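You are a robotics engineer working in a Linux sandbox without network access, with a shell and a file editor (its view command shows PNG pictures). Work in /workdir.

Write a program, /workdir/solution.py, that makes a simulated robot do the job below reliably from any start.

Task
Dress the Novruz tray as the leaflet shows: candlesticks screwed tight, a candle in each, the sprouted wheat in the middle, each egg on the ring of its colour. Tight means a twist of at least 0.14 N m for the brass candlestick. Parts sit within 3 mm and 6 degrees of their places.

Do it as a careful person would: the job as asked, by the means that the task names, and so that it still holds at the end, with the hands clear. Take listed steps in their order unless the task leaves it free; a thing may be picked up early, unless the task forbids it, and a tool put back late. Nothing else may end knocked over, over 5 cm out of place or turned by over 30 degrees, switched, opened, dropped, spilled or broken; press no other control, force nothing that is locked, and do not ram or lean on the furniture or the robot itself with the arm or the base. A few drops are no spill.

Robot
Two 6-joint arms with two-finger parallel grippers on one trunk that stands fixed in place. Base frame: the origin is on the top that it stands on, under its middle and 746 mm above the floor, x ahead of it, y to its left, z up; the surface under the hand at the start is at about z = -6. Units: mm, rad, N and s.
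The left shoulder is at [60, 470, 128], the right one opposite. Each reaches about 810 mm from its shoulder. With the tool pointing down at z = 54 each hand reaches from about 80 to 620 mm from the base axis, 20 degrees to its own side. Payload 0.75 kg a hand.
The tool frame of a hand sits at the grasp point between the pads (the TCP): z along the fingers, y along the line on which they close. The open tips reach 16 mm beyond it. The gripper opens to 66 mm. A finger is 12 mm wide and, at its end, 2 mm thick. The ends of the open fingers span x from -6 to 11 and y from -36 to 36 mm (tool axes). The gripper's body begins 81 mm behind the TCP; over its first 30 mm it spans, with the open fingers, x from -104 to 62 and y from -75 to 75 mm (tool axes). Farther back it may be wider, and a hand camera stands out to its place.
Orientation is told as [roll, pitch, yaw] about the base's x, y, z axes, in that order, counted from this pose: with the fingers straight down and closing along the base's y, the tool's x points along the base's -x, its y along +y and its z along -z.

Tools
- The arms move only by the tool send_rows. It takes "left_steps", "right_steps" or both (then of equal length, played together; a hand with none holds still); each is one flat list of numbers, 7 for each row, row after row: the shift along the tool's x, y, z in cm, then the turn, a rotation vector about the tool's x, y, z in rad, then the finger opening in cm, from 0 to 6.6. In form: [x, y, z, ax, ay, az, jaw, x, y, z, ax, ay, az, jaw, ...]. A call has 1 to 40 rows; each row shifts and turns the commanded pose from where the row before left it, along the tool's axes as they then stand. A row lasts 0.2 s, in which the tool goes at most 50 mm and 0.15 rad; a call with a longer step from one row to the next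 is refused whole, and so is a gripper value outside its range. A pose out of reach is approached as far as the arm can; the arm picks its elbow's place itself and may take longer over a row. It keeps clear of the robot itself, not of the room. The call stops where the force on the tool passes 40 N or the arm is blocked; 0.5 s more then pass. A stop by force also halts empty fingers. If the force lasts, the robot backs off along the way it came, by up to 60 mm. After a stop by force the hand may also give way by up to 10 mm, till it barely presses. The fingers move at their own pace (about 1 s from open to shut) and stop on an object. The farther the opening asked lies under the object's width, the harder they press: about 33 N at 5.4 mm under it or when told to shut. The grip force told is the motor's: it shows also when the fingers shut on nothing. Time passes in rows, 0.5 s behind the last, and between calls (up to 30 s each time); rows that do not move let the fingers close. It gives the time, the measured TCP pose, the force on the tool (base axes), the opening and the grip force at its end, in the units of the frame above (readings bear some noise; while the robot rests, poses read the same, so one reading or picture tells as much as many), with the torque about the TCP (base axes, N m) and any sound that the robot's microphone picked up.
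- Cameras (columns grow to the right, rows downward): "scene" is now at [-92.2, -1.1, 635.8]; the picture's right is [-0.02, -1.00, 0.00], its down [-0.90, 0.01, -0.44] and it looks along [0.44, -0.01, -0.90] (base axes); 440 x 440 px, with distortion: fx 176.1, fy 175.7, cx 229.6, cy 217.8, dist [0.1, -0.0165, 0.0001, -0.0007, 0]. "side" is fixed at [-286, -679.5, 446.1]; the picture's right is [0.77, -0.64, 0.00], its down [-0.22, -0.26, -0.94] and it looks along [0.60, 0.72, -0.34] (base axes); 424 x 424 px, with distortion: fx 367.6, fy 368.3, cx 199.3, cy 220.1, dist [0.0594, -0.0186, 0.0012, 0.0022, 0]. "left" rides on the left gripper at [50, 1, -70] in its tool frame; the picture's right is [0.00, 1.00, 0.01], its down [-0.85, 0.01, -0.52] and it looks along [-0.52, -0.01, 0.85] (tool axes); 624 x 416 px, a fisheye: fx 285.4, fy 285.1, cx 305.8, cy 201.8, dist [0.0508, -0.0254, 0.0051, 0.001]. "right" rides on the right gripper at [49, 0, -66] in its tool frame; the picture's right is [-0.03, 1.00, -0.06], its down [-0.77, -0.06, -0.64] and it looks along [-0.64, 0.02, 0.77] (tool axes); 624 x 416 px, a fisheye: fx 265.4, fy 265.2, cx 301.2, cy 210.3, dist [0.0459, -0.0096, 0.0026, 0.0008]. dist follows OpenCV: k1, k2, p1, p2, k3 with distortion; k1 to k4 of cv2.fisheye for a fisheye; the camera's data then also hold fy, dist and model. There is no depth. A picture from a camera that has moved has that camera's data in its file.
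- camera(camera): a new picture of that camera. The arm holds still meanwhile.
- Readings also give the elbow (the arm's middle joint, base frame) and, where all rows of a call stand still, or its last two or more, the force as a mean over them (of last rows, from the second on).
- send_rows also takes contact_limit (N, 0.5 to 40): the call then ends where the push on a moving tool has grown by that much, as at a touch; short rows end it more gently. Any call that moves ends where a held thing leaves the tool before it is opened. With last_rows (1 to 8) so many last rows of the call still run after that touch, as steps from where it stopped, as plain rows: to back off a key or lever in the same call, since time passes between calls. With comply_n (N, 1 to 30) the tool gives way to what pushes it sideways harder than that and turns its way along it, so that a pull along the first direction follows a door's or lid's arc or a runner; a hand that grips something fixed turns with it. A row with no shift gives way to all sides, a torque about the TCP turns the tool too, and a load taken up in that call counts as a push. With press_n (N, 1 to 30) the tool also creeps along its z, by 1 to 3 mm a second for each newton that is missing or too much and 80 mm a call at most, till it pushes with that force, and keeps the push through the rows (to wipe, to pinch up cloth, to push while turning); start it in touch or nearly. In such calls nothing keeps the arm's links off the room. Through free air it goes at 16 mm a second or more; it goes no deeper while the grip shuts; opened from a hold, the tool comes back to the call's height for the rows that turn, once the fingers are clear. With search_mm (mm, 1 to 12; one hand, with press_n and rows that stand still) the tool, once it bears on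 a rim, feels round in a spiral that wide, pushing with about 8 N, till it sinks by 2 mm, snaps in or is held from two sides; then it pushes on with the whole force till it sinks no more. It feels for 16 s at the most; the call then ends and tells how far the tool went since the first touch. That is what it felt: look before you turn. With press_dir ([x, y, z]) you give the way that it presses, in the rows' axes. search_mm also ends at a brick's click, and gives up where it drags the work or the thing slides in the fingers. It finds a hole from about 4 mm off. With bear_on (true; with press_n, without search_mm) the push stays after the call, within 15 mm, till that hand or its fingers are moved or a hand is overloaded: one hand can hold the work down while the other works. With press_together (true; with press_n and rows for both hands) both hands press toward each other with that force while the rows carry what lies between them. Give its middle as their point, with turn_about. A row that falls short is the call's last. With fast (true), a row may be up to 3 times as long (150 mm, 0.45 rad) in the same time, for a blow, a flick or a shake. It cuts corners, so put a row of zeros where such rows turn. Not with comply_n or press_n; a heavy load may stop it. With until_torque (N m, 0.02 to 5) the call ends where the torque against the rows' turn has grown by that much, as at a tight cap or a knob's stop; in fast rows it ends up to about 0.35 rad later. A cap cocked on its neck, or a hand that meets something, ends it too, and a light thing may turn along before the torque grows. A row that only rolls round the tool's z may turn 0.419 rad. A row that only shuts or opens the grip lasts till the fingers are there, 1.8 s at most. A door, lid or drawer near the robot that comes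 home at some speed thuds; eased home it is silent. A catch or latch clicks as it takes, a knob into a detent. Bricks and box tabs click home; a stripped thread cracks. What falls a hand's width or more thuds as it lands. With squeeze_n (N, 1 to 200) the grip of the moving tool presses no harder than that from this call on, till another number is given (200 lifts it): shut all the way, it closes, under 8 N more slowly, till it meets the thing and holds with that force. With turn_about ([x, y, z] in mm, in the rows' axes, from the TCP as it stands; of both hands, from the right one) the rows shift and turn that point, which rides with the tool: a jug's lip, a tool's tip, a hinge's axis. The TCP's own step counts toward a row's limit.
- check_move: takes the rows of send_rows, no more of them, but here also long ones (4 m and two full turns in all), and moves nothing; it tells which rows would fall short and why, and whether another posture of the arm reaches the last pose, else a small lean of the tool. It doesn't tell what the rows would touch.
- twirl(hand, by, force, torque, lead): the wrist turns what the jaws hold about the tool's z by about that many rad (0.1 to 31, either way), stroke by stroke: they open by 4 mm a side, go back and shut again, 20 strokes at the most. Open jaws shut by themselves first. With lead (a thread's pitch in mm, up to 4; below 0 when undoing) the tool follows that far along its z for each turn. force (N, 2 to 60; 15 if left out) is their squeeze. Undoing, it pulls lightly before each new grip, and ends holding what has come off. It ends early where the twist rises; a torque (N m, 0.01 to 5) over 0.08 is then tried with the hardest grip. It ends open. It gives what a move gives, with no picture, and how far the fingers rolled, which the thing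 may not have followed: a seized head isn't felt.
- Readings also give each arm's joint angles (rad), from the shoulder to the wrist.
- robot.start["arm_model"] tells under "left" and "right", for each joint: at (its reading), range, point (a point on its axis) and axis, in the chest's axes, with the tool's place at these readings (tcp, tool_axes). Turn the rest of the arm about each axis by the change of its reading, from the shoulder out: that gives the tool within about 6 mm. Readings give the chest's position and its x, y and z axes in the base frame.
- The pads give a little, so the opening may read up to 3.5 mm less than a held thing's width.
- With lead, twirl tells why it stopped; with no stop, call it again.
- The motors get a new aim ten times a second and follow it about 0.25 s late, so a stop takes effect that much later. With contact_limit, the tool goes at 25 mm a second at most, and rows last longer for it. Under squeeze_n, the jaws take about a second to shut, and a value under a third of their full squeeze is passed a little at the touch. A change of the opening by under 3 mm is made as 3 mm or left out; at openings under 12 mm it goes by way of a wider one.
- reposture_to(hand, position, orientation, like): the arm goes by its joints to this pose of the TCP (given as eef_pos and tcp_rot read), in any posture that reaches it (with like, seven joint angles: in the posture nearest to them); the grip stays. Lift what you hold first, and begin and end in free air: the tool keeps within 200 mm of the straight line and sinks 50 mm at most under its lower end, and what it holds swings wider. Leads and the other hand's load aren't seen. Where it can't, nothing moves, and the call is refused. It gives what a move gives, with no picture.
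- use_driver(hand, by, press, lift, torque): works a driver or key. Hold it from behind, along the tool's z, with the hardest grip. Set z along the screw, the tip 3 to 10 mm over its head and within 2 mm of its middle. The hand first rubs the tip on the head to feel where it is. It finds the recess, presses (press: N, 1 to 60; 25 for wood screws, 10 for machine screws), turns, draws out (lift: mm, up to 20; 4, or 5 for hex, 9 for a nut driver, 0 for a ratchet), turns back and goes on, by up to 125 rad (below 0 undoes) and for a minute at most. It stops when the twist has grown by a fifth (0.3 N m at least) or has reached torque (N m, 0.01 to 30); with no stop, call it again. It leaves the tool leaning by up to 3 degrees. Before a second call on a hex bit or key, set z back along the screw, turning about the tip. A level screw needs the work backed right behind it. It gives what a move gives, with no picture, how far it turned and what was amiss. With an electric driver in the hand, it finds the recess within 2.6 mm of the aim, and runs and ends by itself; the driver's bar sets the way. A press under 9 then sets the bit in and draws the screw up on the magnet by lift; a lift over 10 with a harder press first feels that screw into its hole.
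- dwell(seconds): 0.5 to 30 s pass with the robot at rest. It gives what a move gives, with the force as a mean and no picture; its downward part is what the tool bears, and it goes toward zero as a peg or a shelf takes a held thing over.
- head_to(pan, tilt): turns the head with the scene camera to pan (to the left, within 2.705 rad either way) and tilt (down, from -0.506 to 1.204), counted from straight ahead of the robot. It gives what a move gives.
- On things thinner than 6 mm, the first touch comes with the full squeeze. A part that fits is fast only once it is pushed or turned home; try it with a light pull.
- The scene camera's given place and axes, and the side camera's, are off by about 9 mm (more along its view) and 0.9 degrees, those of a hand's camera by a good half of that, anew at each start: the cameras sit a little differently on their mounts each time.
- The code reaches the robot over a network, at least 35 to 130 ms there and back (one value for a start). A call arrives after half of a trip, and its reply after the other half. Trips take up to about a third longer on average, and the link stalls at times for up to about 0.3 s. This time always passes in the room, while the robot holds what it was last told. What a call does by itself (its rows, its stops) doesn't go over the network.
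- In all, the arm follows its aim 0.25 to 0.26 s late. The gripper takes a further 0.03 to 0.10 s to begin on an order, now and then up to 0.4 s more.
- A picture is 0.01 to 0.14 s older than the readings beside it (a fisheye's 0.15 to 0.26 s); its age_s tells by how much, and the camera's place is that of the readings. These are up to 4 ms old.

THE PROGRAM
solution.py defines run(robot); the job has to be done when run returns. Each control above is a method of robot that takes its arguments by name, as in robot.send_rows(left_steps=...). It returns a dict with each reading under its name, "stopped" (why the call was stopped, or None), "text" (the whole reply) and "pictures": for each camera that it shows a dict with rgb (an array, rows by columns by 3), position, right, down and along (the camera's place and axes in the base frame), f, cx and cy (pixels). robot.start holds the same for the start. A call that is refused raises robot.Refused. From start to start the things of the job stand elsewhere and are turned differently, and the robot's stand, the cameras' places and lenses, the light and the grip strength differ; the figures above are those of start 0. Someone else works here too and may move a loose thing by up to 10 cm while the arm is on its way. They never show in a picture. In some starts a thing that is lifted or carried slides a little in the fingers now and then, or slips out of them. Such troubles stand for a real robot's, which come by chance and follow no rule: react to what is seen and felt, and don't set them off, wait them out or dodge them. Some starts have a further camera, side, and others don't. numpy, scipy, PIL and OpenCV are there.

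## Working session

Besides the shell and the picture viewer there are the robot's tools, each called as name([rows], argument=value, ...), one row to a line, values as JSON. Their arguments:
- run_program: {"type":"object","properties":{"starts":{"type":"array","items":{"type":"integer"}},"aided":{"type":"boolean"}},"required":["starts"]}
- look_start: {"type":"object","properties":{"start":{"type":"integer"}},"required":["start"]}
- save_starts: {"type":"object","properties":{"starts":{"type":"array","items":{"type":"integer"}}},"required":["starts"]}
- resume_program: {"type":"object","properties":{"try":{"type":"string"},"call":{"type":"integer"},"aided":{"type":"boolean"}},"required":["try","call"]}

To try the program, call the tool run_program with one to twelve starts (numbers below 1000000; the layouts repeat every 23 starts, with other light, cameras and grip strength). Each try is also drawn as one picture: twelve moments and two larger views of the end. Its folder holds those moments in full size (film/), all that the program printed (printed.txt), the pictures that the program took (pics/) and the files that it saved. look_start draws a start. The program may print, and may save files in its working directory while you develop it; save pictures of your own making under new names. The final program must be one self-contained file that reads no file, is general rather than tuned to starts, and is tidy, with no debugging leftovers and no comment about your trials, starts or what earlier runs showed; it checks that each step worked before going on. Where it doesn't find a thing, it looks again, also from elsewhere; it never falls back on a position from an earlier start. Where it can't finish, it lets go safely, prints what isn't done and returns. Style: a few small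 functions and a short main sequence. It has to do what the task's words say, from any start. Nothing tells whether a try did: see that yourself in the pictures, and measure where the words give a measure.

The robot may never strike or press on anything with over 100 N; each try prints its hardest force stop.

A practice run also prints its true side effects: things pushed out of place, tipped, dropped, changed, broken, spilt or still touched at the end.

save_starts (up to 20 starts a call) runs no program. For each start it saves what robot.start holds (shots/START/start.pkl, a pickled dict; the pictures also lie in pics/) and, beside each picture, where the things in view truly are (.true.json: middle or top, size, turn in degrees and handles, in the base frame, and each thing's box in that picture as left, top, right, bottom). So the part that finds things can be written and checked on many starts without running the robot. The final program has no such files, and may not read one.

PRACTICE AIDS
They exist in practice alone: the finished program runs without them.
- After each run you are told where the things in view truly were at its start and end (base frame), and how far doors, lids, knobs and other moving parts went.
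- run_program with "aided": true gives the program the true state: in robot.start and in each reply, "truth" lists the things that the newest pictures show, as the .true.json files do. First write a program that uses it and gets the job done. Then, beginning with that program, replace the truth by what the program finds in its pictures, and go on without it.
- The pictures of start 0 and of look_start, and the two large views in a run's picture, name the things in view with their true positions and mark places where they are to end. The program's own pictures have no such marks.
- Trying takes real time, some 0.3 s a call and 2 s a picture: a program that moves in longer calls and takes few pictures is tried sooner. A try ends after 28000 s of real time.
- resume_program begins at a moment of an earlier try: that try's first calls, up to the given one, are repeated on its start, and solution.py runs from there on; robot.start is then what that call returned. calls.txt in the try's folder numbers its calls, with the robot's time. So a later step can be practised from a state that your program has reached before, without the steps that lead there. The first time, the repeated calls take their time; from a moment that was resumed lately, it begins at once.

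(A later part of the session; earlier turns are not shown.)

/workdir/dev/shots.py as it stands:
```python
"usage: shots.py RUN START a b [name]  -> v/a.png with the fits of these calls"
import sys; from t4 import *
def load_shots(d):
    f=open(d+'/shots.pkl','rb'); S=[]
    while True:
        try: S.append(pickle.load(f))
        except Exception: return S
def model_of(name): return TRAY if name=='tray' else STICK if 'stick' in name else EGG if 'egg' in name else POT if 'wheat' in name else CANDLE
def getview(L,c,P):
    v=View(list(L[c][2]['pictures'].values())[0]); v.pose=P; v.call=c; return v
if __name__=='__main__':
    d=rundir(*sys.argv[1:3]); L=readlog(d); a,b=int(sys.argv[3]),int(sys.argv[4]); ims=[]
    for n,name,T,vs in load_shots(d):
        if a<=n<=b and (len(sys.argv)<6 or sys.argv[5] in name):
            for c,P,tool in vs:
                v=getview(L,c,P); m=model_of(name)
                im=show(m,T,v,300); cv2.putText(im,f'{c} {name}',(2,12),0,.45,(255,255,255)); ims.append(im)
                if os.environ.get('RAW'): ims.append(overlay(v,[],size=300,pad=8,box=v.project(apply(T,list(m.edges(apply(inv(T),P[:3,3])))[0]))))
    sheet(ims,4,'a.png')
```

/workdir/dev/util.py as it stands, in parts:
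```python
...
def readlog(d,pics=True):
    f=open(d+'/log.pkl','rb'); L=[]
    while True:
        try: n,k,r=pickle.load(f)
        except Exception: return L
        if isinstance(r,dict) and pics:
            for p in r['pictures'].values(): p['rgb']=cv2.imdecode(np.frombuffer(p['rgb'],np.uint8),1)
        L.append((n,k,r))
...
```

```bash
cd /workdir; cat src/60_table.py src/70_plan.py
```

```text
# ---------------------------------------------------------------- the table and what lies on it


class Thing:
    """A thing on the table; its pose carries its scale, and is None while it is not known."""

    def __init__(self, name, model, colour=None):
        self.name, self.model, self.colour, self.pose, self.placed = name, model, colour, None, False
        self.loose = model is STICK

    @property
    def foot(self):
        return self.model.parts[0].foot * Z

    def cloud(self):
        return apply(self.pose, self.model.cloud)


def pillar(x, y, radius, height):
    points = grid(*[np.arange(-radius, radius + 1, 3)] * 2, [height])
    return points[norm(points[:, :2]) <= radius] + [x, y, 0]


MIDDLE, EXTENT = (270, 0), (370, 620)  # the part of the table within reach
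ROBOT = np.vstack([pillar(0, 0, 30, 700), pillar(0, 0, 58, 25), pillar(60, 470, 75, 400), pillar(60, -470, 75, 400),
                   grid(np.arange(-150, 178, 3), np.r_[-578:-362:3, 364:580:3], [14])])


class Table:
    """The arms and all that is known of the table."""

    def __init__(self, robot):
        self.robot, self.arms = robot, [Arm(robot, side) for side in ("left", "right")]
        self.arms[1].partner, self.arms[0].partner = self.arms
        self.tray, self.leaflet = Thing("tray", TRAY), Thing("leaflet", LEAFLET)
        self.stand, self.board = Thing("egg stand", STAND), Thing("candle board", BOARD)
        self.sticks = [Thing("candlestick", STICK, "brass") for _ in STUDS]
        self.candles = [Thing("candle", CANDLE, "red") for _ in STUDS]
        self.eggs = [Thing(colour + " egg", EGG, colour) for colour in RINGS]
        self.wheat = Thing("sprouted wheat", POT, "grass")
        self.things = [*self.eggs, self.wheat, *self.candles, *self.sticks]
        self.clutter, self.views = grid(np.arange(100, 520, 3), np.arange(-500, 500, 3), [135]), []
        self.active = self.arms[0]

    def others(self, thing):
        return [other for other in self.things if other is not thing and other.pose is not None]

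    def relief(self, without=None):
        """The height map, perhaps without one thing; the clutter, whose height is a guess, then slopes down to it."""
        fixtures = [fixture for fixture in (self.tray, self.leaflet, self.stand, self.board) if fixture.pose is not None]
        clutter, floor = self.clutter.copy(), self.tray.pose[2, 3]
        if without:
            away = norm((clutter - without.pose[:3, 3])[:, :2]) - without.model.parts[0].top
            clutter[:, 2] = np.minimum(clutter[:, 2], floor + np.maximum(away - 12, 2))
        return Relief(np.vstack([ROBOT, clutter, *map(Thing.cloud, fixtures + self.others(without))]), floor)

    def unhidden(self, view, thing, point):
        """The view without the other things that stand nearer to its camera than a point."""
        eye = view.pose[:3, 3]
        return view.without(other.cloud()[::5] for other in self.others(thing) if norm(other.pose[:3, 3] - eye) < norm(point - eye))

    def floor(self, x, y):
        """A place on the table top, as a pose with the things' scale."""
        return pose(size(self.tray.pose) * np.eye(3), [x, y, self.tray.pose[2, 3]])

    def park(self, arm):
        home = arm.joints(pose(DOWN, [300, arm.sign * 480, 240]))
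        if abs(home - arm.q).max() > 0.15:
            travel(arm, home, self.relief())

    def use(self, arm):
        """Make room for one arm."""
        self.park(arm.partner)
        self.active = arm
        return arm

    def picture(self, target, distance, taken=(), thing=None):
        near = norm((target - self.active.shoulder)[:2]) < 600
        arm, relief = self.use(self.active if near else self.arms[int(target[1] < 0)]), self.relief()
        screens, axis = (self.relief(thing), unit(thing.pose[:3, 2])) if thing else (relief, 0 * Z)
        travel(arm, vantage(arm, target, distance, relief, screens, taken, axis), relief, rest=1)
        return arm.past_fingers(arm.look())

    def on_tray(self, T):
        return norm(apply(inv(self.tray.pose), T[:3, 3])[:2]) < TRAY_RADIUS - 10

    def tray_as_seen(self, views, spread=SLIGHT):
        """The tray's pose as it shows in views from close by; where it is hidden, a tight candlestick tells it."""
        bare = [view.without(thing.cloud()[::5] for thing in self.others(None)) for view in views]
        T, support = fit_tray(bare, self.tray.pose, spread)
        dbg('tray', (T - self.tray.pose)[:3, 3], support); shot(self.tray, T, views)
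        for stick in self.sticks:
            if support < 0.3 and not stick.loose:
                shown = [self.unhidden(view, stick, stick.pose[:3, 3]) for view in views]
                seen, support = fit(STICK, stick.pose, shown, (8, 6, 4, 3, 2), SLIGHT)
                dbg('by stick', (seen - stick.pose)[:3, 3], support); shot(stick, seen, views)
                T = seen @ inv(stick.pose) @ self.tray.pose
        if support >= 0.3 and apart(T, self.tray.pose) < 8:
            return T
        if any(view.match(TRAY, self.tray.pose, 2).shown > 150 and (view.pose - T)[2, 3] > 45 for view in bare):
            raise Setback("the tray is not where it was")
        return self.tray.pose

    def move_tray(self, T):
        """Note a new pose of the tray; what stands on it goes with it."""
        for thing in self.others(None):
            if self.on_tray(thing.pose):
                thing.pose = T @ inv(self.tray.pose) @ thing.pose
        self.tray.pose = T


def find_tray(table):
    """Look for the tray from above."""
    before, views = table.tray.pose, []
    for _ in range(4):
        views.append(table.picture(before[:3, 3], 290, views))
        found = []
        for T in (before, spot_tray(views[-1], before[:3, 3], 240, [size(before)])):
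            load = [apply(T @ inv(before), thing.cloud()[::5]) for thing in table.things if thing.placed]
            found.append(fit_tray([views[-1].without(load)], T, FLAT))
        T, support = max(found, key=SECOND)
        dbg('find_tray', (T - before)[:3, 3], [round(float(s), 2) for _, s in found]); shot(table.tray, T, views[-1:])
        if support > 0.5:
            return table.move_tray(T)
    raise Setback("the tray is nowhere to be seen")


def find_fixture(fixture, views, floor, extent, headings, spread=FLAT):
    groups = distinct(fixture.model, spot(fixture.model, None, views, floor, extent, headings, 4.0), 6, 4)
    fits = [fit(fixture.model, T, best_views(views, T[:3, 3] * [1, 1, 0], 4), (8, 6, 4, 3, 2, 2), spread)
            for group in groups for T in group]
    fixture.pose, support = max(fits, key=SECOND, default=(fixture.pose, 0))
    dbg(fixture.name, support, fixture.pose[:3, 3])


def find_clutter(table):
    """Points on top of whatever else lies about; the far end of the table, which shows poorly, counts as taken."""
    xs, ys, z = np.arange(170, 720, 3.0), np.arange(-740, 740, 3.0), table.tray.pose[2, 3]
    points, table.clutter = grid(xs, ys, [z]), ROBOT[:1]
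    known = table.relief().clearance(points + Z).reshape(len(xs), len(ys)) < 0.5
    patches = np.uint8((overhead(table.views, xs, ys, z + 15, covered) > 0.4) & ~known)
    heaps = ndimage.binary_dilation(broad(patches, 6), iterations=2, mask=patches) | (xs[:, None] > 510)
    height = np.minimum(12 * ndimage.distance_transform_edt(heaps), 85).ravel()
    return (points + height[:, None] * Z)[height > 0]


def rate(table, thing, T, support, views):
    """How likely a fit is the thing: by its edges, by its colour and by not being sunk in the table or tray."""
    sunk = table.tray.pose[2, 3] + TRAY_FLOOR * table.on_tray(T) - apply(T, thing.model.cloud)[:, 2].min()
    return support * min(1, 2 * tinted(thing.model, thing.colour, T, views)) * np.interp(sunk, [4, 10], [1, 0.3])


def candidates(table, thing, views, floor, extent, places):
    """Poses that a thing may have, each with a rating up to 1; best first."""
    taken = cKDTree(np.vstack([apply(other.pose, 0.5 * other.model.cloud[::9]) for other in table.others(thing)] + [ROBOT[:1]]))
    found = spot(thing.model, thing.colour, views, floor, extent, around(24), 2.0)
    found = [T for T in found if taken.query(apply(T, thing.model.heart))[0] > 14]
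    standing, lying = [T for T in found if tilt(T) < 1], [T for T in found if tilt(T) > 1]
    rated = []
    for group in distinct(thing.model, standing, places, 1) + distinct(thing.model, lying, places, 5):
        near = best_views(views, group[0][:3, 3], 4)
        group += [shift(7 * way) @ T for T in group if tilt(T) < 1 for way in level(around(4))]
        T, _ = max((fit(thing.model, T, near, (6, 4, 3), freedom(thing, T)) for T in group), key=SECOND)
        T, support = fit(thing.model, T, near, (4, 3, 2), freedom(thing, T))
        rated.append((T, rate(table, thing, T, support, near)))
    return sorted(rated, key=SECOND, reverse=True)


def freedom(thing, T):
    """Things with a flat foot stand straight, if they stand."""
    return UPRIGHT if thing.model is not EGG and tilt(T) < 0.5 else LOOSE


def survey(table):
    """Picture the whole table, and note where the egg stand and the candle board are."""
    table.views = []
    for arm in table.arms:
        for x, y in [(130, 420), (290, 420), (450, 400), (450, 220), (330, 40), (290, 220), (130, 160)]:
            table.views.append(table.picture(np.array([x, arm.sign * y, 0]), 340))
    find_fixture(table.stand, table.views, table.floor(*MIDDLE), EXTENT, around(72)[:18])
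    find_fixture(table.board, table.views, table.floor(*MIDDLE), EXTENT, around(72))


def lookalikes(thing, T):
    """A pose and those that look much like it: eggs and fallen candles end for end, the candles also slid along."""
    fallen = thing.model is CANDLE and tilt(T) > 8
    flips = (0, 180) if fallen or thing.model is EGG else (0,)
    slides = (0, -14, 14) if fallen else (0,)
    return [T @ nudge([flip, 0, 0, 0, 0, slide - 2.4 * bool(flip)]) for flip in flips for slide in slides]


def grounded(table, thing, T):
    """A standing candle's foot may be hidden in its holder, but it is no higher than the board."""
    if thing.model is not CANDLE or tilt(T) > 8 or table.on_tray(T):
        return T
    above = apply(T, thing.foot)[2] - table.tray.pose[2, 3]
    return shift((np.clip(above, 0, 8 * size(T)) - above) * Z) @ T


def best_fit(table, thing, guesses, views):
    """The best close fit of a thing from guessed poses, with its rating."""
    fits = [polish(thing.model, T, views) for guess in guesses for T in lookalikes(thing, grounded(table, thing, guess))]
    return max(((grounded(table, thing, T), rate(table, thing, T, support, views)) for T, support in fits), key=SECOND)


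def inspect(table, thing, T):
    """Look closely for a thing where it should have the pose T; gives the views if it is there or near."""
    before, views = thing.pose, []
    for _ in range(3):
        expected = thing.pose = T
        for _ in range(2):
            view = table.picture(T[:3, 3], 150 + thing.model.parts[0].top, views[-1:], thing)
            views = [*views[-1:], table.unhidden(view, thing, T[:3, 3])]
        T, rating = best_fit(table, thing, [T], views)
        if rating < 0.6:
            found = candidates(table, thing, views, table.floor(*expected[:2, 3]), (150, 150), 3)
            T, rating = best_fit(table, thing, [expected, *map(FIRST, found[:2])], views)
        dbg('inspect', thing.name, T[:3, 3], tilt(T), rating, truly(table, thing, T)); shot(thing, T, views)
        sideways = min(abs(unit(view.pose[:3, 3] - T[:3, 3]) @ unit(T[:3, 2])) for view in views) < 0.85
        if rating > 0.45 and sideways and apart(T, expected) < 45:
            thing.pose = T
            return views
        if rating < 0.25:
            break
    thing.pose = before
    return []


def locate(table, thing):
    """Find a thing's exact pose: where it was last seen, or else anywhere on the table."""
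    views = thing.pose is not None and inspect(table, thing, thing.pose)
    if views:
        return views
    for fresh in (False, True):
        if fresh:
            survey(table)
        for T, rating in candidates(table, thing, table.views, table.floor(*MIDDLE), EXTENT, 8)[:3]:
            views = rating > 0.12 and inspect(table, thing, T)
            if views:
                return views
    raise Setback("it is nowhere to be seen")


def take_stock(table):
    """Note where each thing lies, so that the arms keep clear of it, and look closer at those in doubt."""
    ratings = {}
    for thing in table.things:
        found = candidates(table, thing, table.views, table.floor(*MIDDLE), EXTENT, 8)
        thing.pose, ratings[thing] = found[0] if found else (None, 0)
        dbg('survey', thing.name, [(T[:3, 3].round().tolist(), round(float(r), 2)) for T, r in found[:3]], truly(table, thing))
    for thing in table.things:
        if ratings[thing] < 0.5:
            with contextlib.suppress(Setback):
                locate(table, thing)


def spot_leaflet(table, view):
    """Find the leaflet that stands behind the tray, roughly, in a view of the scene camera."""
    behind = shift([table.tray.pose[0, 3] + 350, 40, -5])
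    find_fixture(table.leaflet, [view], behind, (220, 480), np.radians(np.arange(-15, 16, 3)), (1, 1, 5, 25, 25, 12))


def fit_leaflet(table):
    """Find the leaflet's exact place in the survey's views."""
    T = table.leaflet.pose
    T = pose(swing(T[:3, 2], Z) @ T[:3, :3], [*T[:2, 3], table.tray.pose[2, 3] + 265])
    near = best_views(table.views, apply(T, [-141, 0, -265]), 5)
    guesses = [T @ nudge(x) for x in grid([0], [0], [-4, 0, 4], [-20, -7, 7], [-15, 0, 15], [0])]
    table.leaflet.pose, _ = max((fit(LEAFLET, guess, near, (8, 6, 4, 3, 2), FLAT) for guess in guesses), key=SECOND)
    dbg('leaflet', _, truly(table, table.leaflet, table.leaflet.pose @ shift([-45, 0, -132.5])))


def get_bearings(table):
    """Find the tray and the leaflet, calibrate both arms on the tray and survey the table."""
    view = View(table.robot.start["pictures"]["scene"])
    table.tray.pose = spot_tray(view, [290, 20, -5], 280)
    table.clutter = table.clutter[abs(table.clutter[:, 1] - table.tray.pose[1, 3]) > 170]
    spot_leaflet(table, view)
    table.leaflet.pose = shift(-25 * X) @ table.leaflet.pose
    table.park(table.arms[0])
    sightings = sum((sight_tray(table.use(arm), table.tray.pose, table.relief()) for arm in table.arms[::-1]), [])
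    table.tray.pose, misses = calibrate(table.arms, sightings, table.tray.pose)
    dbg('calibrated', table.tray.pose[:3, 3], size(table.tray.pose) * 270, misses)
    table.park(table.arms[0])
    view = View(table.robot.camera(camera="scene")["pictures"]["scene"])
    seen = spot_tray(view, table.tray.pose[:3, 3], 200)
    view.pose[:3, :3] = swing(*(T[:3, 3] - view.pose[:3, 3] for T in (seen, table.tray.pose))) @ view.pose[:3, :3]
    spot_leaflet(table, view)
    survey(table)
    fit_leaflet(table)
    take_stock(table)
    table.clutter = find_clutter(table)


# ---------------------------------------------------------------- planning grasps and regrasps

# Heights on the axis at which a thing is held, the height when the hand comes from its foot, its width there, how
# much wider the fingers open, the place on the pads, the squeeze, and how deep the thing goes into its seat.
Hold = collections.namedtuple("Hold", "heights low width spare pad squeeze depth")
HOLDS = {EGG: Hold([-2.5], -2.5, 44, 12, (2.5, 0, 8), 12, 5.5), STICK: Hold([19], -25, 28, 14, (0.5, 0, 7), 200, 4.5),
         POT: Hold([-17], -22, 56, 14, (2.5, 0, 8), 15, 9.5), CANDLE: Hold([-3, 30], -10, 19, 20, (2.5, 0, 9), 20, 21)}
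LEANS, TURNS = np.radians(np.arange(-180, 180, 9)), around(36)


def opening(thing):
    return min(HOLDS[thing.model].width * size(thing.pose) + HOLDS[thing.model].spare, 66)


def grasps(thing):
    """Tool poses in the thing's frame that hold it across its axis; a lean of zero comes from its top."""
    hold = HOLDS[thing.model]
    height, lean = grid(hold.heights, LEANS).T
    height[abs(lean) > 1.8] = hold.low
    return pose(rot(np.outer(lean, Y)) @ DOWN, np.outer(height * size(thing.pose), Z)) @ shift(np.negative(hold.pad))


def retreat(tool):
    """The way up along which a thing slides out from between the fingers."""
    return unit(Z - tool[..., :3, 1] * tool[..., 2:3, 1])


def options(arm, thing, T, holds, relief, failed=()):
    """The tool poses, and their costs, for each hold turned about the axis of a thing at T."""
    tools = rigid(T) @ pose(rot(np.outer(TURNS, Z)), np.zeros(3)) @ holds[:, None]
    costs = np.full(tools.shape[:2], np.inf)
    able = (tools[..., 2, 2] < -0.33) & (abs(tools[..., 2, 1]) < 0.55)
    for back in (0, 30):
        if able.any():
            able[able] = in_range(arm.joints(shift(back * retreat(tools[able])) @ tools[able]))
    if able.any():
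        chosen = tools[able]
        q, above = arm.joints(chosen), arm.joints(shift(30 * retreat(chosen)) @ chosen)
        risk = np.maximum(relief.risk(arm, q, opening(thing)), relief.risk(arm, above, opening(thing)))
        cramp = np.exp(-np.minimum(q - JOINT_LOW, JOINT_HIGH - q).min(1) / 0.1)
        gaze, foot = chosen[:, :3, :3] @ GAZE, apply(T, thing.foot) - (chosen @ arm.mount)[:, :3, 3]
        blind = (4 * (abs(gaze @ unit(T[:3, 2])) - 0.72).clip(0) + (gaze[:, 2] + 0.3).clip(0)
                 + 1.5 * (angle(gaze, foot) - 0.42).clip(0))
        awkward = 0.4 * (1 + chosen[:, 2, 2]) + 2 * chosen[:, 2, 1] ** 2 + 0.03 * abs(q[:, 5])
        lever = (norm(chosen[:, :3, 3] - apply(T, thing.foot)) - 70).clip(0) / 80
        tried = sum(np.exp(-4 * np.sum((chosen - tool)[:, :3, :3] ** 2, (1, 2))) for tool in failed)
        costs[able] = 3 * risk ** 3 + 10 * (risk - 1).clip(0) + cramp + blind + awkward + lever + tried
    return tools, costs


def rests(table, thing, goal, relief):
    """Poses in which a thing can be set down for a new grip, with their costs."""
    scale, middle = size(thing.pose), (thing.pose[:3, 3] + goal[:3, 3]) / 2
    spots = grid(np.arange(100, 430, 40), np.arange(-440, 441, 40), [0])
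    cells = relief.cells(spots[:, None] + circles([(1, 0), (18, 0)]))
    high, low = relief.layers[cells][..., -1].max(1), relief.layers[cells][..., 0].min(1)
    flat = (high - low < 1) & (high < table.tray.pose[2, 3] + 10) & (norm(spots - table.tray.pose[:3, 3]) > TRAY_RADIUS)
    spots = (spots + high[:, None] * Z)[flat]
    spots = spots[np.argsort(norm(spots - middle))][:40]
    lying = {EGG: (100, 21.4), STICK: (81, 19.6), POT: (95, 27), CANDLE: (90, 9.6)}[thing.model]
    poses = [(pose(scale * rot(heading * Z) @ rot(np.radians(lying[0]) * Y), spot + scale * lying[1] * Z), 1.0)
             for spot in spots[::5] for heading in around(8)]
    if thing.model is EGG:
        seats = apply(table.stand.pose, NESTS + (12 + EGG_SEAT) * Z)
        seats = [seat for seat in seats if relief.clearance(seat + circles([(15, -8)])).min() > 6]
    else:
        centre = apply(table.tray.pose, TRAY_FLOOR * Z)
        free = thing.model is not POT and relief.clearance(centre + 25 * Z) > 10
        seats = np.vstack([spots] + [centre] * int(free)) - scale * thing.foot
    return poses + [(pose(scale * np.eye(3), seat), 0.0) for seat in seats]


def plan(table, thing, goal, failed):
    """The first transfer of the cheapest series that brings a thing to its goal: arm, tool pose and where to."""
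    relief, holds = table.relief(thing), grasps(thing)

    def cheapest(T):
        return np.concatenate([options(arm, thing, T, holds, relief)[1].min(1) for arm in table.arms])

    picks = [options(arm, thing, thing.pose, holds, relief, failed) for arm in table.arms]
    tools, costs = map(np.concatenate, zip(*picks))
    stops, arrive = [goal], cheapest(goal)[None]
    if (costs.min(1) + arrive).min() > 1.6:
        poses, fees = zip(*rests(table, thing, goal, relief))
        there = np.array([cheapest(T) for T in poses])
        fees = 1.2 + np.array(fees) + [(norm(T[:3, 3] - thing.pose[:3, 3]) + norm(T[:3, 3] - goal[:3, 3])) / 2000 for T in poses]
        for _ in range(3):
            arrive = np.vstack([arrive[0], there + (fees + (there + arrive.min(0)).min(1))[:, None]])
        stops += poses
    totals = costs.min(1) + arrive
    stop, hold = np.unravel_index(totals.argmin(), totals.shape)
    if totals.min() > 60:
        raise Setback("there is no way to take hold of it")
    dbg('plan', thing.name, table.arms[hold // len(holds)].side, 'lean', np.degrees(LEANS[hold % len(LEANS)]), 'pick', costs[hold].min(), 'total', totals.min(), 'to', stop and stops[stop][:3, 3], tilt(stops[stop]))
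    return table.arms[hold // len(holds)], tools[hold, costs[hold].argmin()], stops[stop]
```

```bash
cd /workdir; cat dev/rec.py; cat dev/t54.py; cat dev/fin.py; cat dev/eggs.py; ls runs | tail -20; ls runs/022_start54 | head -30
```

```text
import pickle, time as _time, traceback, os, json, io
class Recorder:
    def __init__(s,robot):
        s.r=robot; s.start=robot.start; s.Refused=robot.Refused; s.f=open('log.pkl','wb'); s.n=0; s.truth=robot.start.get('truth'); s.t=0; s.tray=None; s.last=''; s.table=None
        s.dump('start',{},robot.start)
    def dump(s,name,kw,rep):
        if isinstance(rep,dict):
            s.tray=next((t for t in rep.get('truth',[]) if 'tray' in t['name']),s.tray)
            rep=dict(rep); rep['pictures']={k:dict(p,rgb=cv2.imencode('.png',p['rgb'])[1].tobytes()) for k,p in rep.get('pictures',{}).items()}
        pickle.dump((name,kw,rep),s.f); s.f.flush()
    def __getattr__(s,name):
        def call(**kw):
            s.n+=1
            try: rep=getattr(s.r,name)(**kw)
            except s.Refused as e: s.dump(name,kw,str(e)); dbg('REFUSED',name,e); raise
            s.last={x:v for x,v in rep.items() if not x.startswith(('left_','right_','chest','head','left j','right j','stopped in')) and x not in('text','time','truth','pictures','arm_model') and v}
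            s.truth=rep.get('truth',s.truth); s.t=rep.get('time',s.t); s.dump(name,kw,rep); return rep
        return call
_run=run
def dbg(*a):
    with open('lead.txt' if a[0] in('LEAD','creep') else 'dbg.txt','a') as f, np.printoptions(precision=1,suppress=True,linewidth=200): print(f'[{REC.n} {REC.t:.0f}s]',*[round(float(x),2) if isinstance(x,(float,np.floating)) else x for x in a],file=f)
def truly(table,thing,T=None):
    table=REC.table=table or REC.table; T=thing.pose if T is None else T
    if REC.tray is None or T is None: return ''
    tr=REC.tray; G=rigid(table.tray.pose)@inv(pose(rot(Z*np.radians(tr['yaw'])),[*tr['centre'][:2],tr['foot_top_z'][0]]))
    c=[t for t in REC.truth if set(thing.name.split())<=set(t['name'].split()) and 'size' in t]
    if not c: return '<?>'
    t=min(c,key=lambda t:norm(t['centre']-T[:3,3])); return '<err %.1f %.1f %.1f tilt %s>'%(*(T[:3,3]-apply(G,np.array(t['centre']))),t['tilt'])
def offby(table,thing,place):
    if REC.tray is None: return ''
    tr=REC.tray; P=apply(pose(size(table.tray.pose)*rot(Z*np.radians(tr['yaw'])),[*tr['centre'][:2],(tr['foot_top_z'][0]+tr['centre'][2]+tr['foot_top_z'][1])/3-10*size(table.tray.pose)]),place)
    c=[t for t in REC.truth if set(thing.name.split())<=set(t['name'].split()) and 'size' in t]
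    if not c: return '<?>'
    t=min(c,key=lambda t:norm(t['centre']-thing.pose[:3,3])); return '<true %.1f %.1f %.1f tilt %s>'%(*(t['centre']-P),t['tilt'])
class Enough(BaseException): pass
def shot(thing,T,views):
    with open('shots.pkl','ab') as f: pickle.dump((REC.n,thing.name,T,[(v.call,v.pose,v.arm.tool(v.q)) for v in views]),f)
_vi=View.__init__
def _vinit(s,p): _vi(s,p); s.call=REC.n
View.__init__=_vinit
def _things(t): return [t.tray,t.leaflet,t.stand,t.board,*t.things]
def checkpoint(t):
    if REC.t>float(open('/workdir/dev/limit.txt').read()) or open('dbg.txt').read().count('SETBACK')>7: raise Enough
    REC.table=t
    st=dict(arms=[{k:v for k,v in a.__dict__.items() if k not in('robot','partner')} for a in t.arms],things=[{k:v for k,v in a.__dict__.items() if k!='model'} for a in _things(t)],clutter=np.float32(t.clutter),views=[(getattr(v,'dir',os.getcwd()),v.call,v.pose) for v in t.views],tray=REC.tray)
    pickle.dump(st,open(f'ck{REC.n}.pkl','wb')); dbg('CK')
def restore(path,robot):
    import sys; sys.path.insert(0,'/workdir/dev'); import util
    st=pickle.load(open(path,'rb')); logs={d:util.readlog(d) for d in {v[0] for v in st['views']}}
    robot.start=util.start(0); t=Table(robot); robot.tray=st['tray']
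    for a,d in zip(t.arms+_things(t),st['arms']+st['things']): a.__dict__.update(d)
    t.clutter=st['clutter']
    for d,c,P in st['views']:
        v=View(list(logs[d][c][2]['pictures'].values())[0]); v.pose=P; v.dir=d; v.call=c; t.views.append(v)
    return t
def run(robot):
    global REC
    REC=Recorder(robot); t=_time.process_time()
    try:
        if robot.start.get('time',1)>0:
            path=open('/workdir/dev/resume.txt').read().strip(); table=restore(path,REC); n=int(path.split('ck')[-1][:-4])
            for _ in range(n): REC.dump('skip',{},'')
            REC.n=n; dbg('resumed'); dress_tray(table)
        else: _run(REC)
    except Enough: dbg('CUT')
    import resource; dbg('cpu',_time.process_time()-t,'MB',resource.getrusage(0).ru_maxrss//1024)
from ck import *
import re
for d in sorted(glob.glob('../runs/02[12]_*')):
    L=readlog(d); ev=[]
    for l in open(d+'/dbg.txt'):
        n=int(l[1:].split()[0])
        if ' plan ' in l: name=l.split()[3]; how=l.split()[5][0]+l.split()[7]; egg=' egg' in l and 'to 0 ' in l
        if '  last' in l and egg: ev.append((name,how,n))
    for k,(name,how,n) in enumerate(ev):
        end=min([m-25 for nm,_,m in ev[k+1:] if nm==name]+[len(L)])
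        seq=[]
        for i in range(n-12,end):
            if L[i][0]=='camera':
                t=[t['tilt'] for t in L[i][2]['truth'] if t['name']==name+' dyed egg']
                if t and(not seq or seq[-1][1]!=t[0] or seq[-1][0]<n): seq.append((i,t[0]))
        if max(t for i,t in seq)>=3: print(d[-11:],name,how,n,' '.join(f'{i-n}:{t}' for i,t in seq[:14]))
"last known true offsets and tilts"
from ck import *
for d in sorted(glob.glob(f'../runs/{int(sys.argv[1]):03d}_*')):
    R={}
    for l in open(d+'/dbg.txt'):
        if 'RESULT' in l and ('egg' in l or 'wheat' in l):
            p=l.split('<true')[1].replace('>','').split(); R[l.split()[3]]='%.1f/%s°'%(np.hypot(float(p[0]),float(p[1])),p[4])
    print(d[-3:],R)
import sys,glob,re
from util import *
from sol import *
np.set_printoptions(precision=1,suppress=True)
for d in sorted(glob.glob(f'/workdir/runs/{int(sys.argv[1]):03d}_start*')):
    L=readlog(d,False); plan=held=rel=None
    for l in open(d+'/dbg.txt'):
        if '] plan' in l: plan=l
        if '] held' in l: held=l
        if '  rel' in l: rel=l
        if 'RESULT' in l and 'egg' in l and rel:
            n=int(rel[1:].split()[0]); col=l.split()[3]; side='left' if 'left' in plan else 'right'; o=[]
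            R=Rotation.from_euler('xyz',L[n+1][2][side+'_tcp_rot']).as_matrix()@DOWN; F=np.array([np.cross(R[:,1],Z),R[:,1],Z]); c0=None
            for i in range(n,n+5):
                t=[t for t in L[i][2].get('truth',[]) if t['name'].startswith(col+' dyed')]
                if t: c=np.array(t[0]['centre']); c0=c if c0 is None else c0; o.append(f"{t[0]['tilt']}")
            off=np.array(re.search(r'rel \[(.*?)\]',rel)[1].split(),float); p=[np.array(L[i][2][side+'_eef_pos']) for i in range(n-2,n+4) if side+'_eef_pos' in L[i][2]]
            print(d.split('start')[-1],n,col[0],re.search(r'lean (\S+)\.',plan)[1],'tilt',re.search(r'tilt (\S+)',held)[1],'rel',F@off,'true',*o,'moved',F@(c-c0),'tool',F@(p[-3]-p[-4]),F@(p[-2]-p[-3]),'gap',L[n+1][2][side+'_finger_gap'],'->',l.split('tilt')[-1].strip()); rel=None
020_start17
020_start18
020_start20
020_start21
021_start12
021_start13
021_start14
021_start16
021_start17
021_start18
021_start20
021_start21
022_start46
022_start50
022_start52
022_start54
022_start55
022_start65
022_start66
022_start68
calls.txt
ck142.pkl
ck150.pkl
ck179.pkl
ck237.pkl
ck245.pkl
ck275.pkl
ck283.pkl
ck312.pkl
ck343.pkl
ck350.pkl
ck377.pkl
ck385.pkl
ck410.pkl
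ck440.pkl
ck447.pkl
ck479.pkl
ck486.pkl
ck514.pkl
ck520.pkl
ck548.pkl
ck556.pkl
ck560.pkl
ck564.pkl
ck569.pkl
ck575.pkl
ck579.pkl
ck68.pkl
ck93.pkl
dbg.txt
```

```bash
cd /workdir/dev; python3 eggs.py 22; python3 eggs.py 21 | head -50; python3 - <<'E'
from ck import *
L=readlog('../runs/022_start54')
for n in range(len(L)-1,0,-1):
    if L[n][0]=='camera':
        for t in L[n][2]['truth']:
            if 'egg' in t['name']: print(t)
        break
E
```

```text
46 408 g -63 tilt 1.48 rel [0.8 0.  2.3] true 2 2 2 4 4 moved [0. 0. 0.] tool [-0.1 -0.2 -0.2] [0.1 0.2 0.2] gap 43.7 -> 4>
46 448 y -45 tilt 0.34 rel [0.7 0.1 0.2] true 0 1 1 0 0 moved [0. 0. 0.] tool [-0.2 -0.1 -0.1] [ 0.  -0.   0.1] gap 44.6 -> 0>
46 526 b -63 tilt 1.25 rel [ 2.  -0.4  2.5] true 1 0 0 0 0 moved [-0.9 -0.3 -2. ] tool [-0.7  0.1 -1.3] [ 0.  -0.1 -0.1] gap 43.5 -> 0>
46 566 r -54 tilt 1.25 rel [ 1.2 -0.8  1.5] true 1 0 0 0 0 moved [ 0.  0. -1.] tool [-0.5  0.7 -1.3] [ 0.1  0.  -0.1] gap 43.9 -> 0>
46 646 g -18 tilt 0.49 rel [-3.1 -0.5 16.1] true 5 5 5 5 5 moved [0. 0. 0.] tool [  2.    0.2 -16.2] [0. 0. 0.] gap 19.8 -> 5>
50 458 b 0 tilt 1.07 rel [-1.9 -0.4  1.3] true 2 3 2 3 3 moved [-1.  -0.2  0. ] tool [-0.1 -0.1  0. ] [-0.5 -0.   0.7] gap 39.3 -> 3>
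50 518 g -63 tilt 1.22 rel [ 0.6 -0.1  1.3] true 0 0 0 0 0 moved [-0.7 -0.8 -1. ] tool [-0.1 -0.3 -0.2] [0. 0. 0.] gap 39.3 -> 0>
50 555 r -63 tilt 0.97 rel [0.1 0.8 1.6] true 0 0 0 2 2 moved [ 0.5 -0.9 -1. ] tool [-0.  -0.8 -0.4] [0.1 0.  0. ] gap 39.1 -> 2>
50 591 y -9 tilt 0.36 rel [ 0.6 -0.8  1.4] true 3 3 3 3 3 moved [ 0.1  1.4 -1. ] tool [-0.1  0.7 -0.7] [0. 0. 0.] gap 39.1 -> 3>
50 678 b -18 tilt 2.34 rel [-3.8  0.2 14.3] true 5 5 5 5 5 moved [0. 0. 0.] tool [ -0.5   0.7 -12.6] [0. 0. 0.] gap 17.6 -> 5>
50 715 b -18 tilt 0.35 rel [-0.3  0.4  0.9] true 1 0 0 0 0 moved [ 0.  0. -1.] tool [-0.1 -0.3 -1.6] [ 0.1 -0.   0.1] gap 39.5 -> 0>
52 431 b -54 tilt 0.83 rel [0.9 0.7 1.1] true 0 0 1 1 1 moved [0. 0. 0.] tool [ 0.2  0.  -0.7] [ 0.1  0.1 -0.1] gap 44.7 -> 1>
52 468 r -63 tilt 0.48 rel [0.3 0.3 0.2] true 0 0 0 0 0 moved [0. 0. 0.] tool [ 0.2 -0.   0. ] [-0.   0.1  0.1] gap 43.8 -> 0>
52 503 g -54 tilt 1.0 rel [1.5 0.4 2. ] true 1 0 0 0 0 moved [-0.5 -1.3 -1. ] tool [-0.2 -0.3 -0.7] [ 0.  -0.1  0. ] gap 45.0 -> 0>
52 569 y -63 tilt 0.69 rel [0.2 0.3 1.7] true 0 1 0 1 1 moved [ 0.  0. -1.] tool [ 0.7 -0.3 -0.8] [ 0.1 -0.3  0. ] gap 44.7 -> 1>
52 643 b -18 tilt 0.2 rel [-0.8  0.9 19. ] true 0 0 0 0 0 moved [0. 0. 0.] tool [  1.1  -0.8 -17.4] [-0.   0.2 -0.1] gap 20.1 -> 0>
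54 339 y -54 tilt 1.13 rel [1.1 0.1 2.3] true 1 1 1 5 5 moved [ 0.8 -0.6 -1. ] tool [-0.3 -0.7 -0.8] [-0.1 -0.1  0. ] gap 41.6 -> 5>
54 373 g -54 tilt 0.92 rel [2.2 0.8 2.3] true 0 1 1 1 1 moved [-1.7 -1.1 -2. ] tool [-1.  -0.5 -1.5] [-0.2 -0.5 -0.5] gap 42.2 -> 1>
54 436 r -63 tilt 1.67 rel [2.3 0.1 0.8] true 1 1 1 1 1 moved [ 0. -0. -1.] tool [-0.4 -0.5 -0.4] [-0.1 -0.1  0. ] gap 41.6 -> 1>
54 475 b -63 tilt 1.53 rel [1.  2.5 1.4] true 2 1 1 0 0 moved [-1.7 -1.4 -2. ] tool [-1.  -0.9 -1.8] [-0.2 -0.2 -0.2] gap 42.2 -> 0>
54 544 y -18 tilt 1.37 rel [ 0.6  0.7 15.3] true 6 6 6 6 6 moved [0. 0. 0.] tool [ -0.5  -1.4 -16.1] [0.2 0.  0. ] gap 18.5 -> 6>
55 418 b -54 tilt 0.8 rel [2.2 0.6 1.2] true 0 0 0 0 0 moved [0. 0. 0.] tool [ 0.1 -0.3  0. ] [-0.2 -0.1  0. ] gap 43.8 -> 0>
55 487 g -45 tilt 0.49 rel [0.6 1.3 1.5] true 1 0 0 0 0 moved [-0.  -1.1 -1. ] tool [-0.  -0.7 -0.6] [-0.  -0.3  0. ] gap 43.8 -> 0>
55 525 r -54 tilt 0.42 rel [-0.   0.7  1.7] true 0 1 1 1 1 moved [ 0.2 -1.  -2. ] tool [ 0.8 -0.6 -1.1] [-0.1 -0.   0. ] gap 43.8 -> 1>
55 595 y -63 tilt 1.09 rel [ 2.1 -0.8  1.5] true 0 1 1 1 1 moved [ 0.  0. -1.] tool [-0.3  0.1 -1.3] [ 0.   0.  -0.1] gap 44.0 -> 1>
55 668 b -18 tilt 0.83 rel [ 1.4  1.2 14.3] true 0 0 0 0 0 moved [0. 0. 0.] tool [ -1.2  -0.8 -14.6] [0. 0. 0.] gap 19.6 -> 0>
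65 377 y -63 tilt 1.02 rel [0.9 0.5 1.4] true 1 1 1 1 1 moved [0. 0. 0.] tool [ 0.1 -0.2  0.2] [0.1 0.2 0.1] gap 39.4 -> 1>
65 471 g -9 tilt 0.51 rel [-0.3 -0.1  1.4] true 0 1 1 3 3 moved [ 0.6 -1.3  0. ] tool [-0.4  1.1  1. ] [0. 0. 0.] gap 39.4 -> 3>
65 503 g -9 tilt 0.84 rel [-1.2  0.2  1.6] true 1 1 1 3 3 moved [-0.5 -0.9  0. ] tool [-0.  -0.2  0.2] [0.3 0.1 1.3] gap 38.8 -> 3>
65 539 r -63 tilt 1.13 rel [ 1.3 -1.5  2.1] true 1 0 0 1 1 moved [-0.1  1.  -2. ] tool [-0.   0.7 -1.2] [-0.   0.1  0. ] gap 40.1 -> 1>
65 608 b -63 tilt 1.04 rel [ 1.1 -0.3  0.7] true 1 0 0 3 3 moved [-0.9 -1.1  0. ] tool [0.5 0.3 0.2] [ 0.  -0.   0.1] gap 39.4 -> 3>
65 688 y -18 tilt 0.16 rel [-2.  -0.6 13.4] true 1 1 1 1 1 moved [0. 0. 0.] tool [  1.8   0.7 -13.2] [-0.1  0.  -0.3] gap 17.7 -> 1>
66 527 g -36 tilt 0.27 rel [-0.  -0.9  1.9] true 0 1 1 9 9 moved [-1.9  0.6 -2. ] tool [ 1.1 -0.6  0.4] [-0.1  0.1 -0.1] gap 42.8 -> 9>
66 561 g -9 tilt 0.17 rel [-0.6 -0.1  1.4] true 1 2 2 0 0 moved [ 0.  0. -1.] tool [-0.2  0.4 -1. ] [0. 0. 0.] gap 43.2 -> 0>
66 662 b -36 tilt 0.22 rel [-0.1  0.5  1.1] true 0 0 0 11 11 moved [ 2.2 -0.5 -1. ] tool [ 0.2 -0.3 -0.5] [-0.   0.1  2. ] gap 43.0 -> 11>
66 695 b -18 tilt 0.48 rel [-0.3  0.5  1. ] true 1 1 2 1 1 moved [0. 0. 0.] tool [ 0.4 -0.4 -0.6] [ 0.1  0.1 -0.1] gap 43.4 -> 1>
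66 730 y -54 tilt 1.43 rel [ 1.1 -0.7  1. ] true 0 1 1 0 0 moved [ 0. -0. -1.] tool [ 0.5  0.5 -0.7] [0. 0. 0.] gap 42.7 -> 0>
66 766 r -54 tilt 1.36 rel [1.7 0.  1.3] true 0 1 1 1 1 moved [0. 0. 0.] tool [-0.3  0.1 -0.3] [0. 0. 0.] gap 43.4 -> 1>
66 844 g -18 tilt 0.89 rel [-4.3  0.4 16.5] true 0 0 0 0 0 moved [0. 0. 0.] tool [  3.2   0.7 -12.4] [0.1 0.  0.1] gap 19.0 -> 0>
68 391 g -54 tilt 0.43 rel [0.2 0.7 1.7] true 1 1 1 1 1 moved [-0.7 -0.7  0. ] tool [-0.4 -0.4 -0.7] [ 0.1 -0.2  0.1] gap 40.5 -> 1>
68 457 y -18 tilt 0.49 rel [1.  0.3 2.6] true 0 5 6 9 9 moved [-1.4  0.2 -2. ] tool [-1.3 -0.3 -1.8] [-0.1  0.4 -0.6] gap 41.1 -> 9>
68 491 y -9 tilt 0.95 rel [-0.6 -0.3  1.4] true 3 2 2 2 2 moved [0. 0. 0.] tool [0.1 0.3 0.2] [ 0.  -0.1  0. ] gap 41.1 -> 2>
68 555 b -63 tilt 0.77 rel [ 1.7 -0.3  1. ] true 1 1 1 2 2 moved [0. 0. 0.] tool [ 0.1 -0.   0.1] [-0.  -0.3  0. ] gap 40.5 -> 2>
68 635 r -63 tilt 0.98 rel [-0.5  0.2  0.6] true 1 0 0 0 0 moved [ 0.5 -0.9 -1. ] tool [ 0.4 -0.8 -0.5] [-0.  -0.1 -0.1] gap 40.5 -> 0>
68 720 g -18 tilt 0.79 rel [ 0.5  0.2 15.6] true 1 1 1 1 1 moved [0. 0. 0.] tool [ -0.1  -0.4 -12.8] [0.  0.1 0.1] gap 18.3 -> 1>
68 773 y -9 tilt 0.86 rel [ 0.4 -0.2  2.3] true 3 5 5 7 7 moved [-1.2  0.8 -1. ] tool [-0.6  0.5 -1.2] [-0.   0.1 -0.1] gap 41.1 -> 7>
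68 808 y -18 tilt 0.21 rel [-0.1  0.5  0.5] true 0 1 0 0 0 moved [ 0.5 -0.8 -1. ] tool [-0.2 -0.3 -0.9] [ 0.  -0.6  0.8] gap 40.5 -> 0>
12 507 r -54 tilt 0.59 rel [0.7 0.3 0.7] true 1 1 1 0 0 moved [0. 0. 0.] tool [ 0.2  0.1 -0.3] [ 0.  -0.  -0.1] gap 44.5 -> 0>
12 576 b -9 tilt 0.37 rel [ 1.1 -0.3  1.5] true 4 4 4 0 0 moved [ 0.   0.1 -2. ] tool [ 0.3  1.  -1.1] [0. 0. 0.] gap 44.8 -> 0>
12 612 y -54 tilt 0.49 rel [0.1 1.4 2.1] true 1 1 1 0 0 moved [ 0.6 -1.  -2. ] tool [ 0.2 -1.4 -1.6] [-0.1 -0.2  0.4] gap 44.5 -> 0>
12 681 g -63 tilt 1.13 rel [ 0.5 -0.1  0.6] true 1 0 0 0 0 moved [-0.4  0.9 -1. ] tool [ 0.4  0.4 -0.3] [0. 0. 0.] gap 44.5 -> 0>
12 805 r -18 tilt 0.67 rel [-2.1  1.1 16.3] true 0 0 0 0 0 moved [0. 0. 0.] tool [  0.2  -1.3 -15.1] [0.  0.1 0. ] gap 20.1 -> 0>
13 474 g -63 tilt 1.1 rel [2.1 0.4 1.8] true 1 4 4 0 0 moved [-1.3 -0.4 -2. ] tool [-1.5 -0.3 -1.7] [0. 0. 0.] gap 43.8 -> 0>
13 512 b -45 tilt 0.19 rel [-0.2 -0.4  1.6] true 0 0 0 2 2 moved [ 1.  -0.1 -1. ] tool [ 0.6  0.3 -0.6] [0.  0.3 0.1] gap 43.8 -> 2>
13 552 y -45 tilt 0.52 rel [0.1 0.3 0.6] true 1 1 1 1 1 moved [0. 0. 0.] tool [ 0.  -0.  -0.3] [ 0.  -0.  -0.1] gap 43.8 -> 1>
13 591 r -45 tilt 0.45 rel [0.1 0.7 0.8] true 1 2 2 0 0 moved [ 0. -0. -1.] tool [ 0.8 -0.  -1.6] [0.1 0.1 0.1] gap 44.4 -> 0>
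13 665 g -18 tilt 0.71 rel [-2.1 -0.4 14.6] true 0 0 0 0 0 moved [0. 0. 0.] tool [  1.3   1.8 -14.6] [-0.1 -0.2 -0.1] gap 19.9 -> 0>
14 618 g -36 tilt 0.28 rel [ 0.  -1.6  1.8] true 1 2 2 2 2 moved [-0.5  1.3 -2. ] tool [-0.1  1.2 -1.8] [0. 0. 0.] gap 41.2 -> 2>
14 655 y -18 tilt 1.65 rel [ 0.4 -1.2  1.4] true 2 1 1 1 1 moved [-0.4  0.9  0. ] tool [-0.1  0.5 -0.3] [-0.3  0.1  0.1] gap 41.9 -> 1>
14 720 b -45 tilt 0.9 rel [0.4 1.4 2.1] true 1 1 1 1 1 moved [ 0.8 -1.8 -2. ] tool [ 0.8 -1.3 -1.5] [0. 0. 0.] gap 41.2 -> 1>
14 754 r -63 tilt 1.5 rel [0.1 0.7 0.7] true 2 1 1 1 1 moved [0. 0. 0.] tool [ 0.2 -0.1 -0.1] [0.  0.  0.1] gap 41.9 -> 1>
14 858 g -18 tilt 0.73 rel [-2.5  1.1 13.4] true 0 0 0 0 0 moved [0. 0. 0.] tool [  1.3  -1.  -13.2] [0.  0.  0.1] gap 18.6 -> 0>
16 380 g -18 tilt 0.89 rel [-0.5  0.5  1.6] true 2 1 1 2 2 moved [-0.1 -1.   0. ] tool [ 0.1 -0.2 -0.2] [-0.1 -0.1  0.1] gap 45.3 -> 2>
16 419 y -36 tilt 0.43 rel [1.2 0.5 2.2] true 0 1 1 1 1 moved [-1.9 -0.6 -2. ] tool [-1.2 -0.6 -1.7] [ 0.  -0.   0.1] gap 45.9 -> 1>
16 448 y -18 tilt 0.6 rel [0.3 0.2 1.3] true 0 1 1 1 1 moved [0. 0. 0.] tool [ 0.3  0.2 -0.7] [ 0.2  0.1 -0.1] gap 45.0 -> 1>
16 512 b -63 tilt 1.33 rel [2.4 0.2 1.9] true 1 1 1 2 2 moved [ 0.4 -1.  -1. ] tool [-0.5 -0.2 -0.4] [-0.2 -0.3 -0.2] gap 45.0 -> 2>
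16 552 r -63 tilt 1.3 rel [0.1 0.2 1.1] true 1 0 0 1 1 moved [0. 0. 0.] tool [0.2 0.  0.2] [0. 0. 0.] gap 44.6 -> 1>
16 665 g -18 tilt 0.35 rel [ 0.8 -1.  16. ] true 2 2 2 2 2 moved [0. 0. 0.] tool [ -0.   -0.  -15.7] [ 0.1 -0.1  0. ] gap 20.1 -> 2>
17 471 g -45 tilt 0.32 rel [-0.1 -0.1 -0.1] true 0 1 1 0 0 moved [0. 0. 0.] tool [ 0.1  0.1 -0.3] [ 0.1 -0.1 -0.1] gap 38.4 -> 0>
17 535 y -63 tilt 1.03 rel [0.3 0.9 2. ] true 1 1 1 1 1 moved [ 0.6 -0.8  0. ] tool [ 0.4 -0.9 -0.9] [ 0.1  0.1 -0.1] gap 38.3 -> 1>
17 567 b -63 tilt 1.61 rel [1.4 2.2 2.3] true 1 1 1 1 1 moved [-0.4 -1.3 -2. ] tool [-0.6 -1.1 -1.5] [0.  0.  0.1] gap 38.3 -> 1>
17 606 r -9 tilt 0.87 rel [ 2.4 -0.6  1.9] true 3 4 4 4 4 moved [-0.7  0.6 -1. ] tool [-0.7  0.5 -1.3] [ 0.  -0.1 -0.1] gap 38.4 -> 4>
17 678 g -18 tilt 1.33 rel [-2.1 -0.5 12. ] true 0 0 0 0 0 moved [0. 0. 0.] tool [  0.1   0.4 -13.7] [ 0.1  0.1 -0.1] gap 17.3 -> 0>
18 338 g -45 tilt 0.41 rel [-0.2  0.4  1.2] true 1 2 2 3 3 moved [0. 0. 0.] tool [ 0.2 -0.2 -0.5] [ 0.3 -0.5  0.5] gap 43.9 -> 3>
18 410 y -54 tilt 0.53 rel [ 0.6 -0.1  1.6] true 1 1 1 0 0 moved [ 0.  0. -1.] tool [ 0.2 -0.5 -0.1] [-0.   0.6  0. ] gap 44.2 -> 0>
18 474 b -54 tilt 1.48 rel [2.1 0.3 2.1] true 1 1 1 3 3 moved [ 0. -0. -1.] tool [-0.3 -0.3 -0.5] [0. 0. 0.] gap 43.7 -> 3>
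18 510 r -63 tilt 0.46 rel [ 0.4 -1.6  1.6] true 1 1 1 0 0 moved [ 0.8  1.2 -2. ] tool [ 0.4  1.1 -1.3] [0.  0.  0.1] gap 45.1 -> 0>
18 592 g -18 tilt 1.1 rel [ 0.6  0.6 16.1] true 3 3 3 3 3 moved [0. 0. 0.] tool [  0.4  -2.  -14.1] [ 0.3  0.1 -0.1] gap 19.7 -> 3>
21 336 y -45 tilt 0.97 rel [ 1.3 -0.1  1.8] true 0 0 0 1 1 moved [-1.4  0.3 -1. ] tool [-0.7 -0.1 -0.6] [0. 0. 0.] gap 42.9 -> 1>
21 409 g -54 tilt 0.4 rel [ 1.  -1.5  2.3] true 0 0 0 4 4 moved [-1.   1.9 -2. ] tool [-0.2  0.5 -0.4] [-0.1  0.2 -0.4] gap 42.9 -> 4>
21 449 r -63 tilt 0.63 rel [ 0.6 -1.3  1.9] true 0 1 1 2 2 moved [-0.1  2.  -1. ] tool [-0.6  1.5 -1.5] [-0.   0.1  0. ] gap 43.3 -> 2>
21 518 b -63 tilt 1.68 rel [ 0.5 -0.7  1.1] true 1 1 1 1 1 moved [0.9 0.4 0. ] tool [ 0.3  0.  -0.2] [-0.  -0.2 -0.1] gap 43.3 -> 1>
21 593 y -18 tilt 0.25 rel [-0.8  0.7 16.4] true 1 1 1 1 1 moved [0. 0. 0.] tool [  0.2  -0.7 -18. ] [-0.3 -0.1 -0.1] gap 19.1 -> 1>
{'name': 'green dyed egg', 'centre': [315.0, -59.0, 34.0], 'size': [44.0, 44.0, 56.0], 'yaw': 66.0, 'tilt': 0, 'foot_top_z': [6.0, 63.0]}
{'name': 'blue dyed egg', 'centre': [304.0, 41.0, 35.0], 'size': [44.0, 44.0, 56.0], 'yaw': 8.0, 'tilt': 0, 'foot_top_z': [7.0, 63.0]}
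{'name': 'yellow dyed egg', 'centre': [165.0, -75.0, 35.0], 'size': [44.0, 44.0, 56.0], 'yaw': 139.0, 'tilt': 6, 'foot_top_z': [5.0, 66.0]}
{'name': 'red dyed egg', 'centre': [155.0, 25.0, 35.0], 'size': [44.0, 44.0, 56.0], 'yaw': -29.0, 'tilt': 1, 'foot_top_z': [7.0, 64.0]}
{'name': 'egg stand', 'centre': [231.0, 254.0, 6.0], 'size': [170.0, 170.0, 20.0], 'yaw': -65.0, 'tilt': 0, 'foot_top_z': [-4.0, 16.0]}
```

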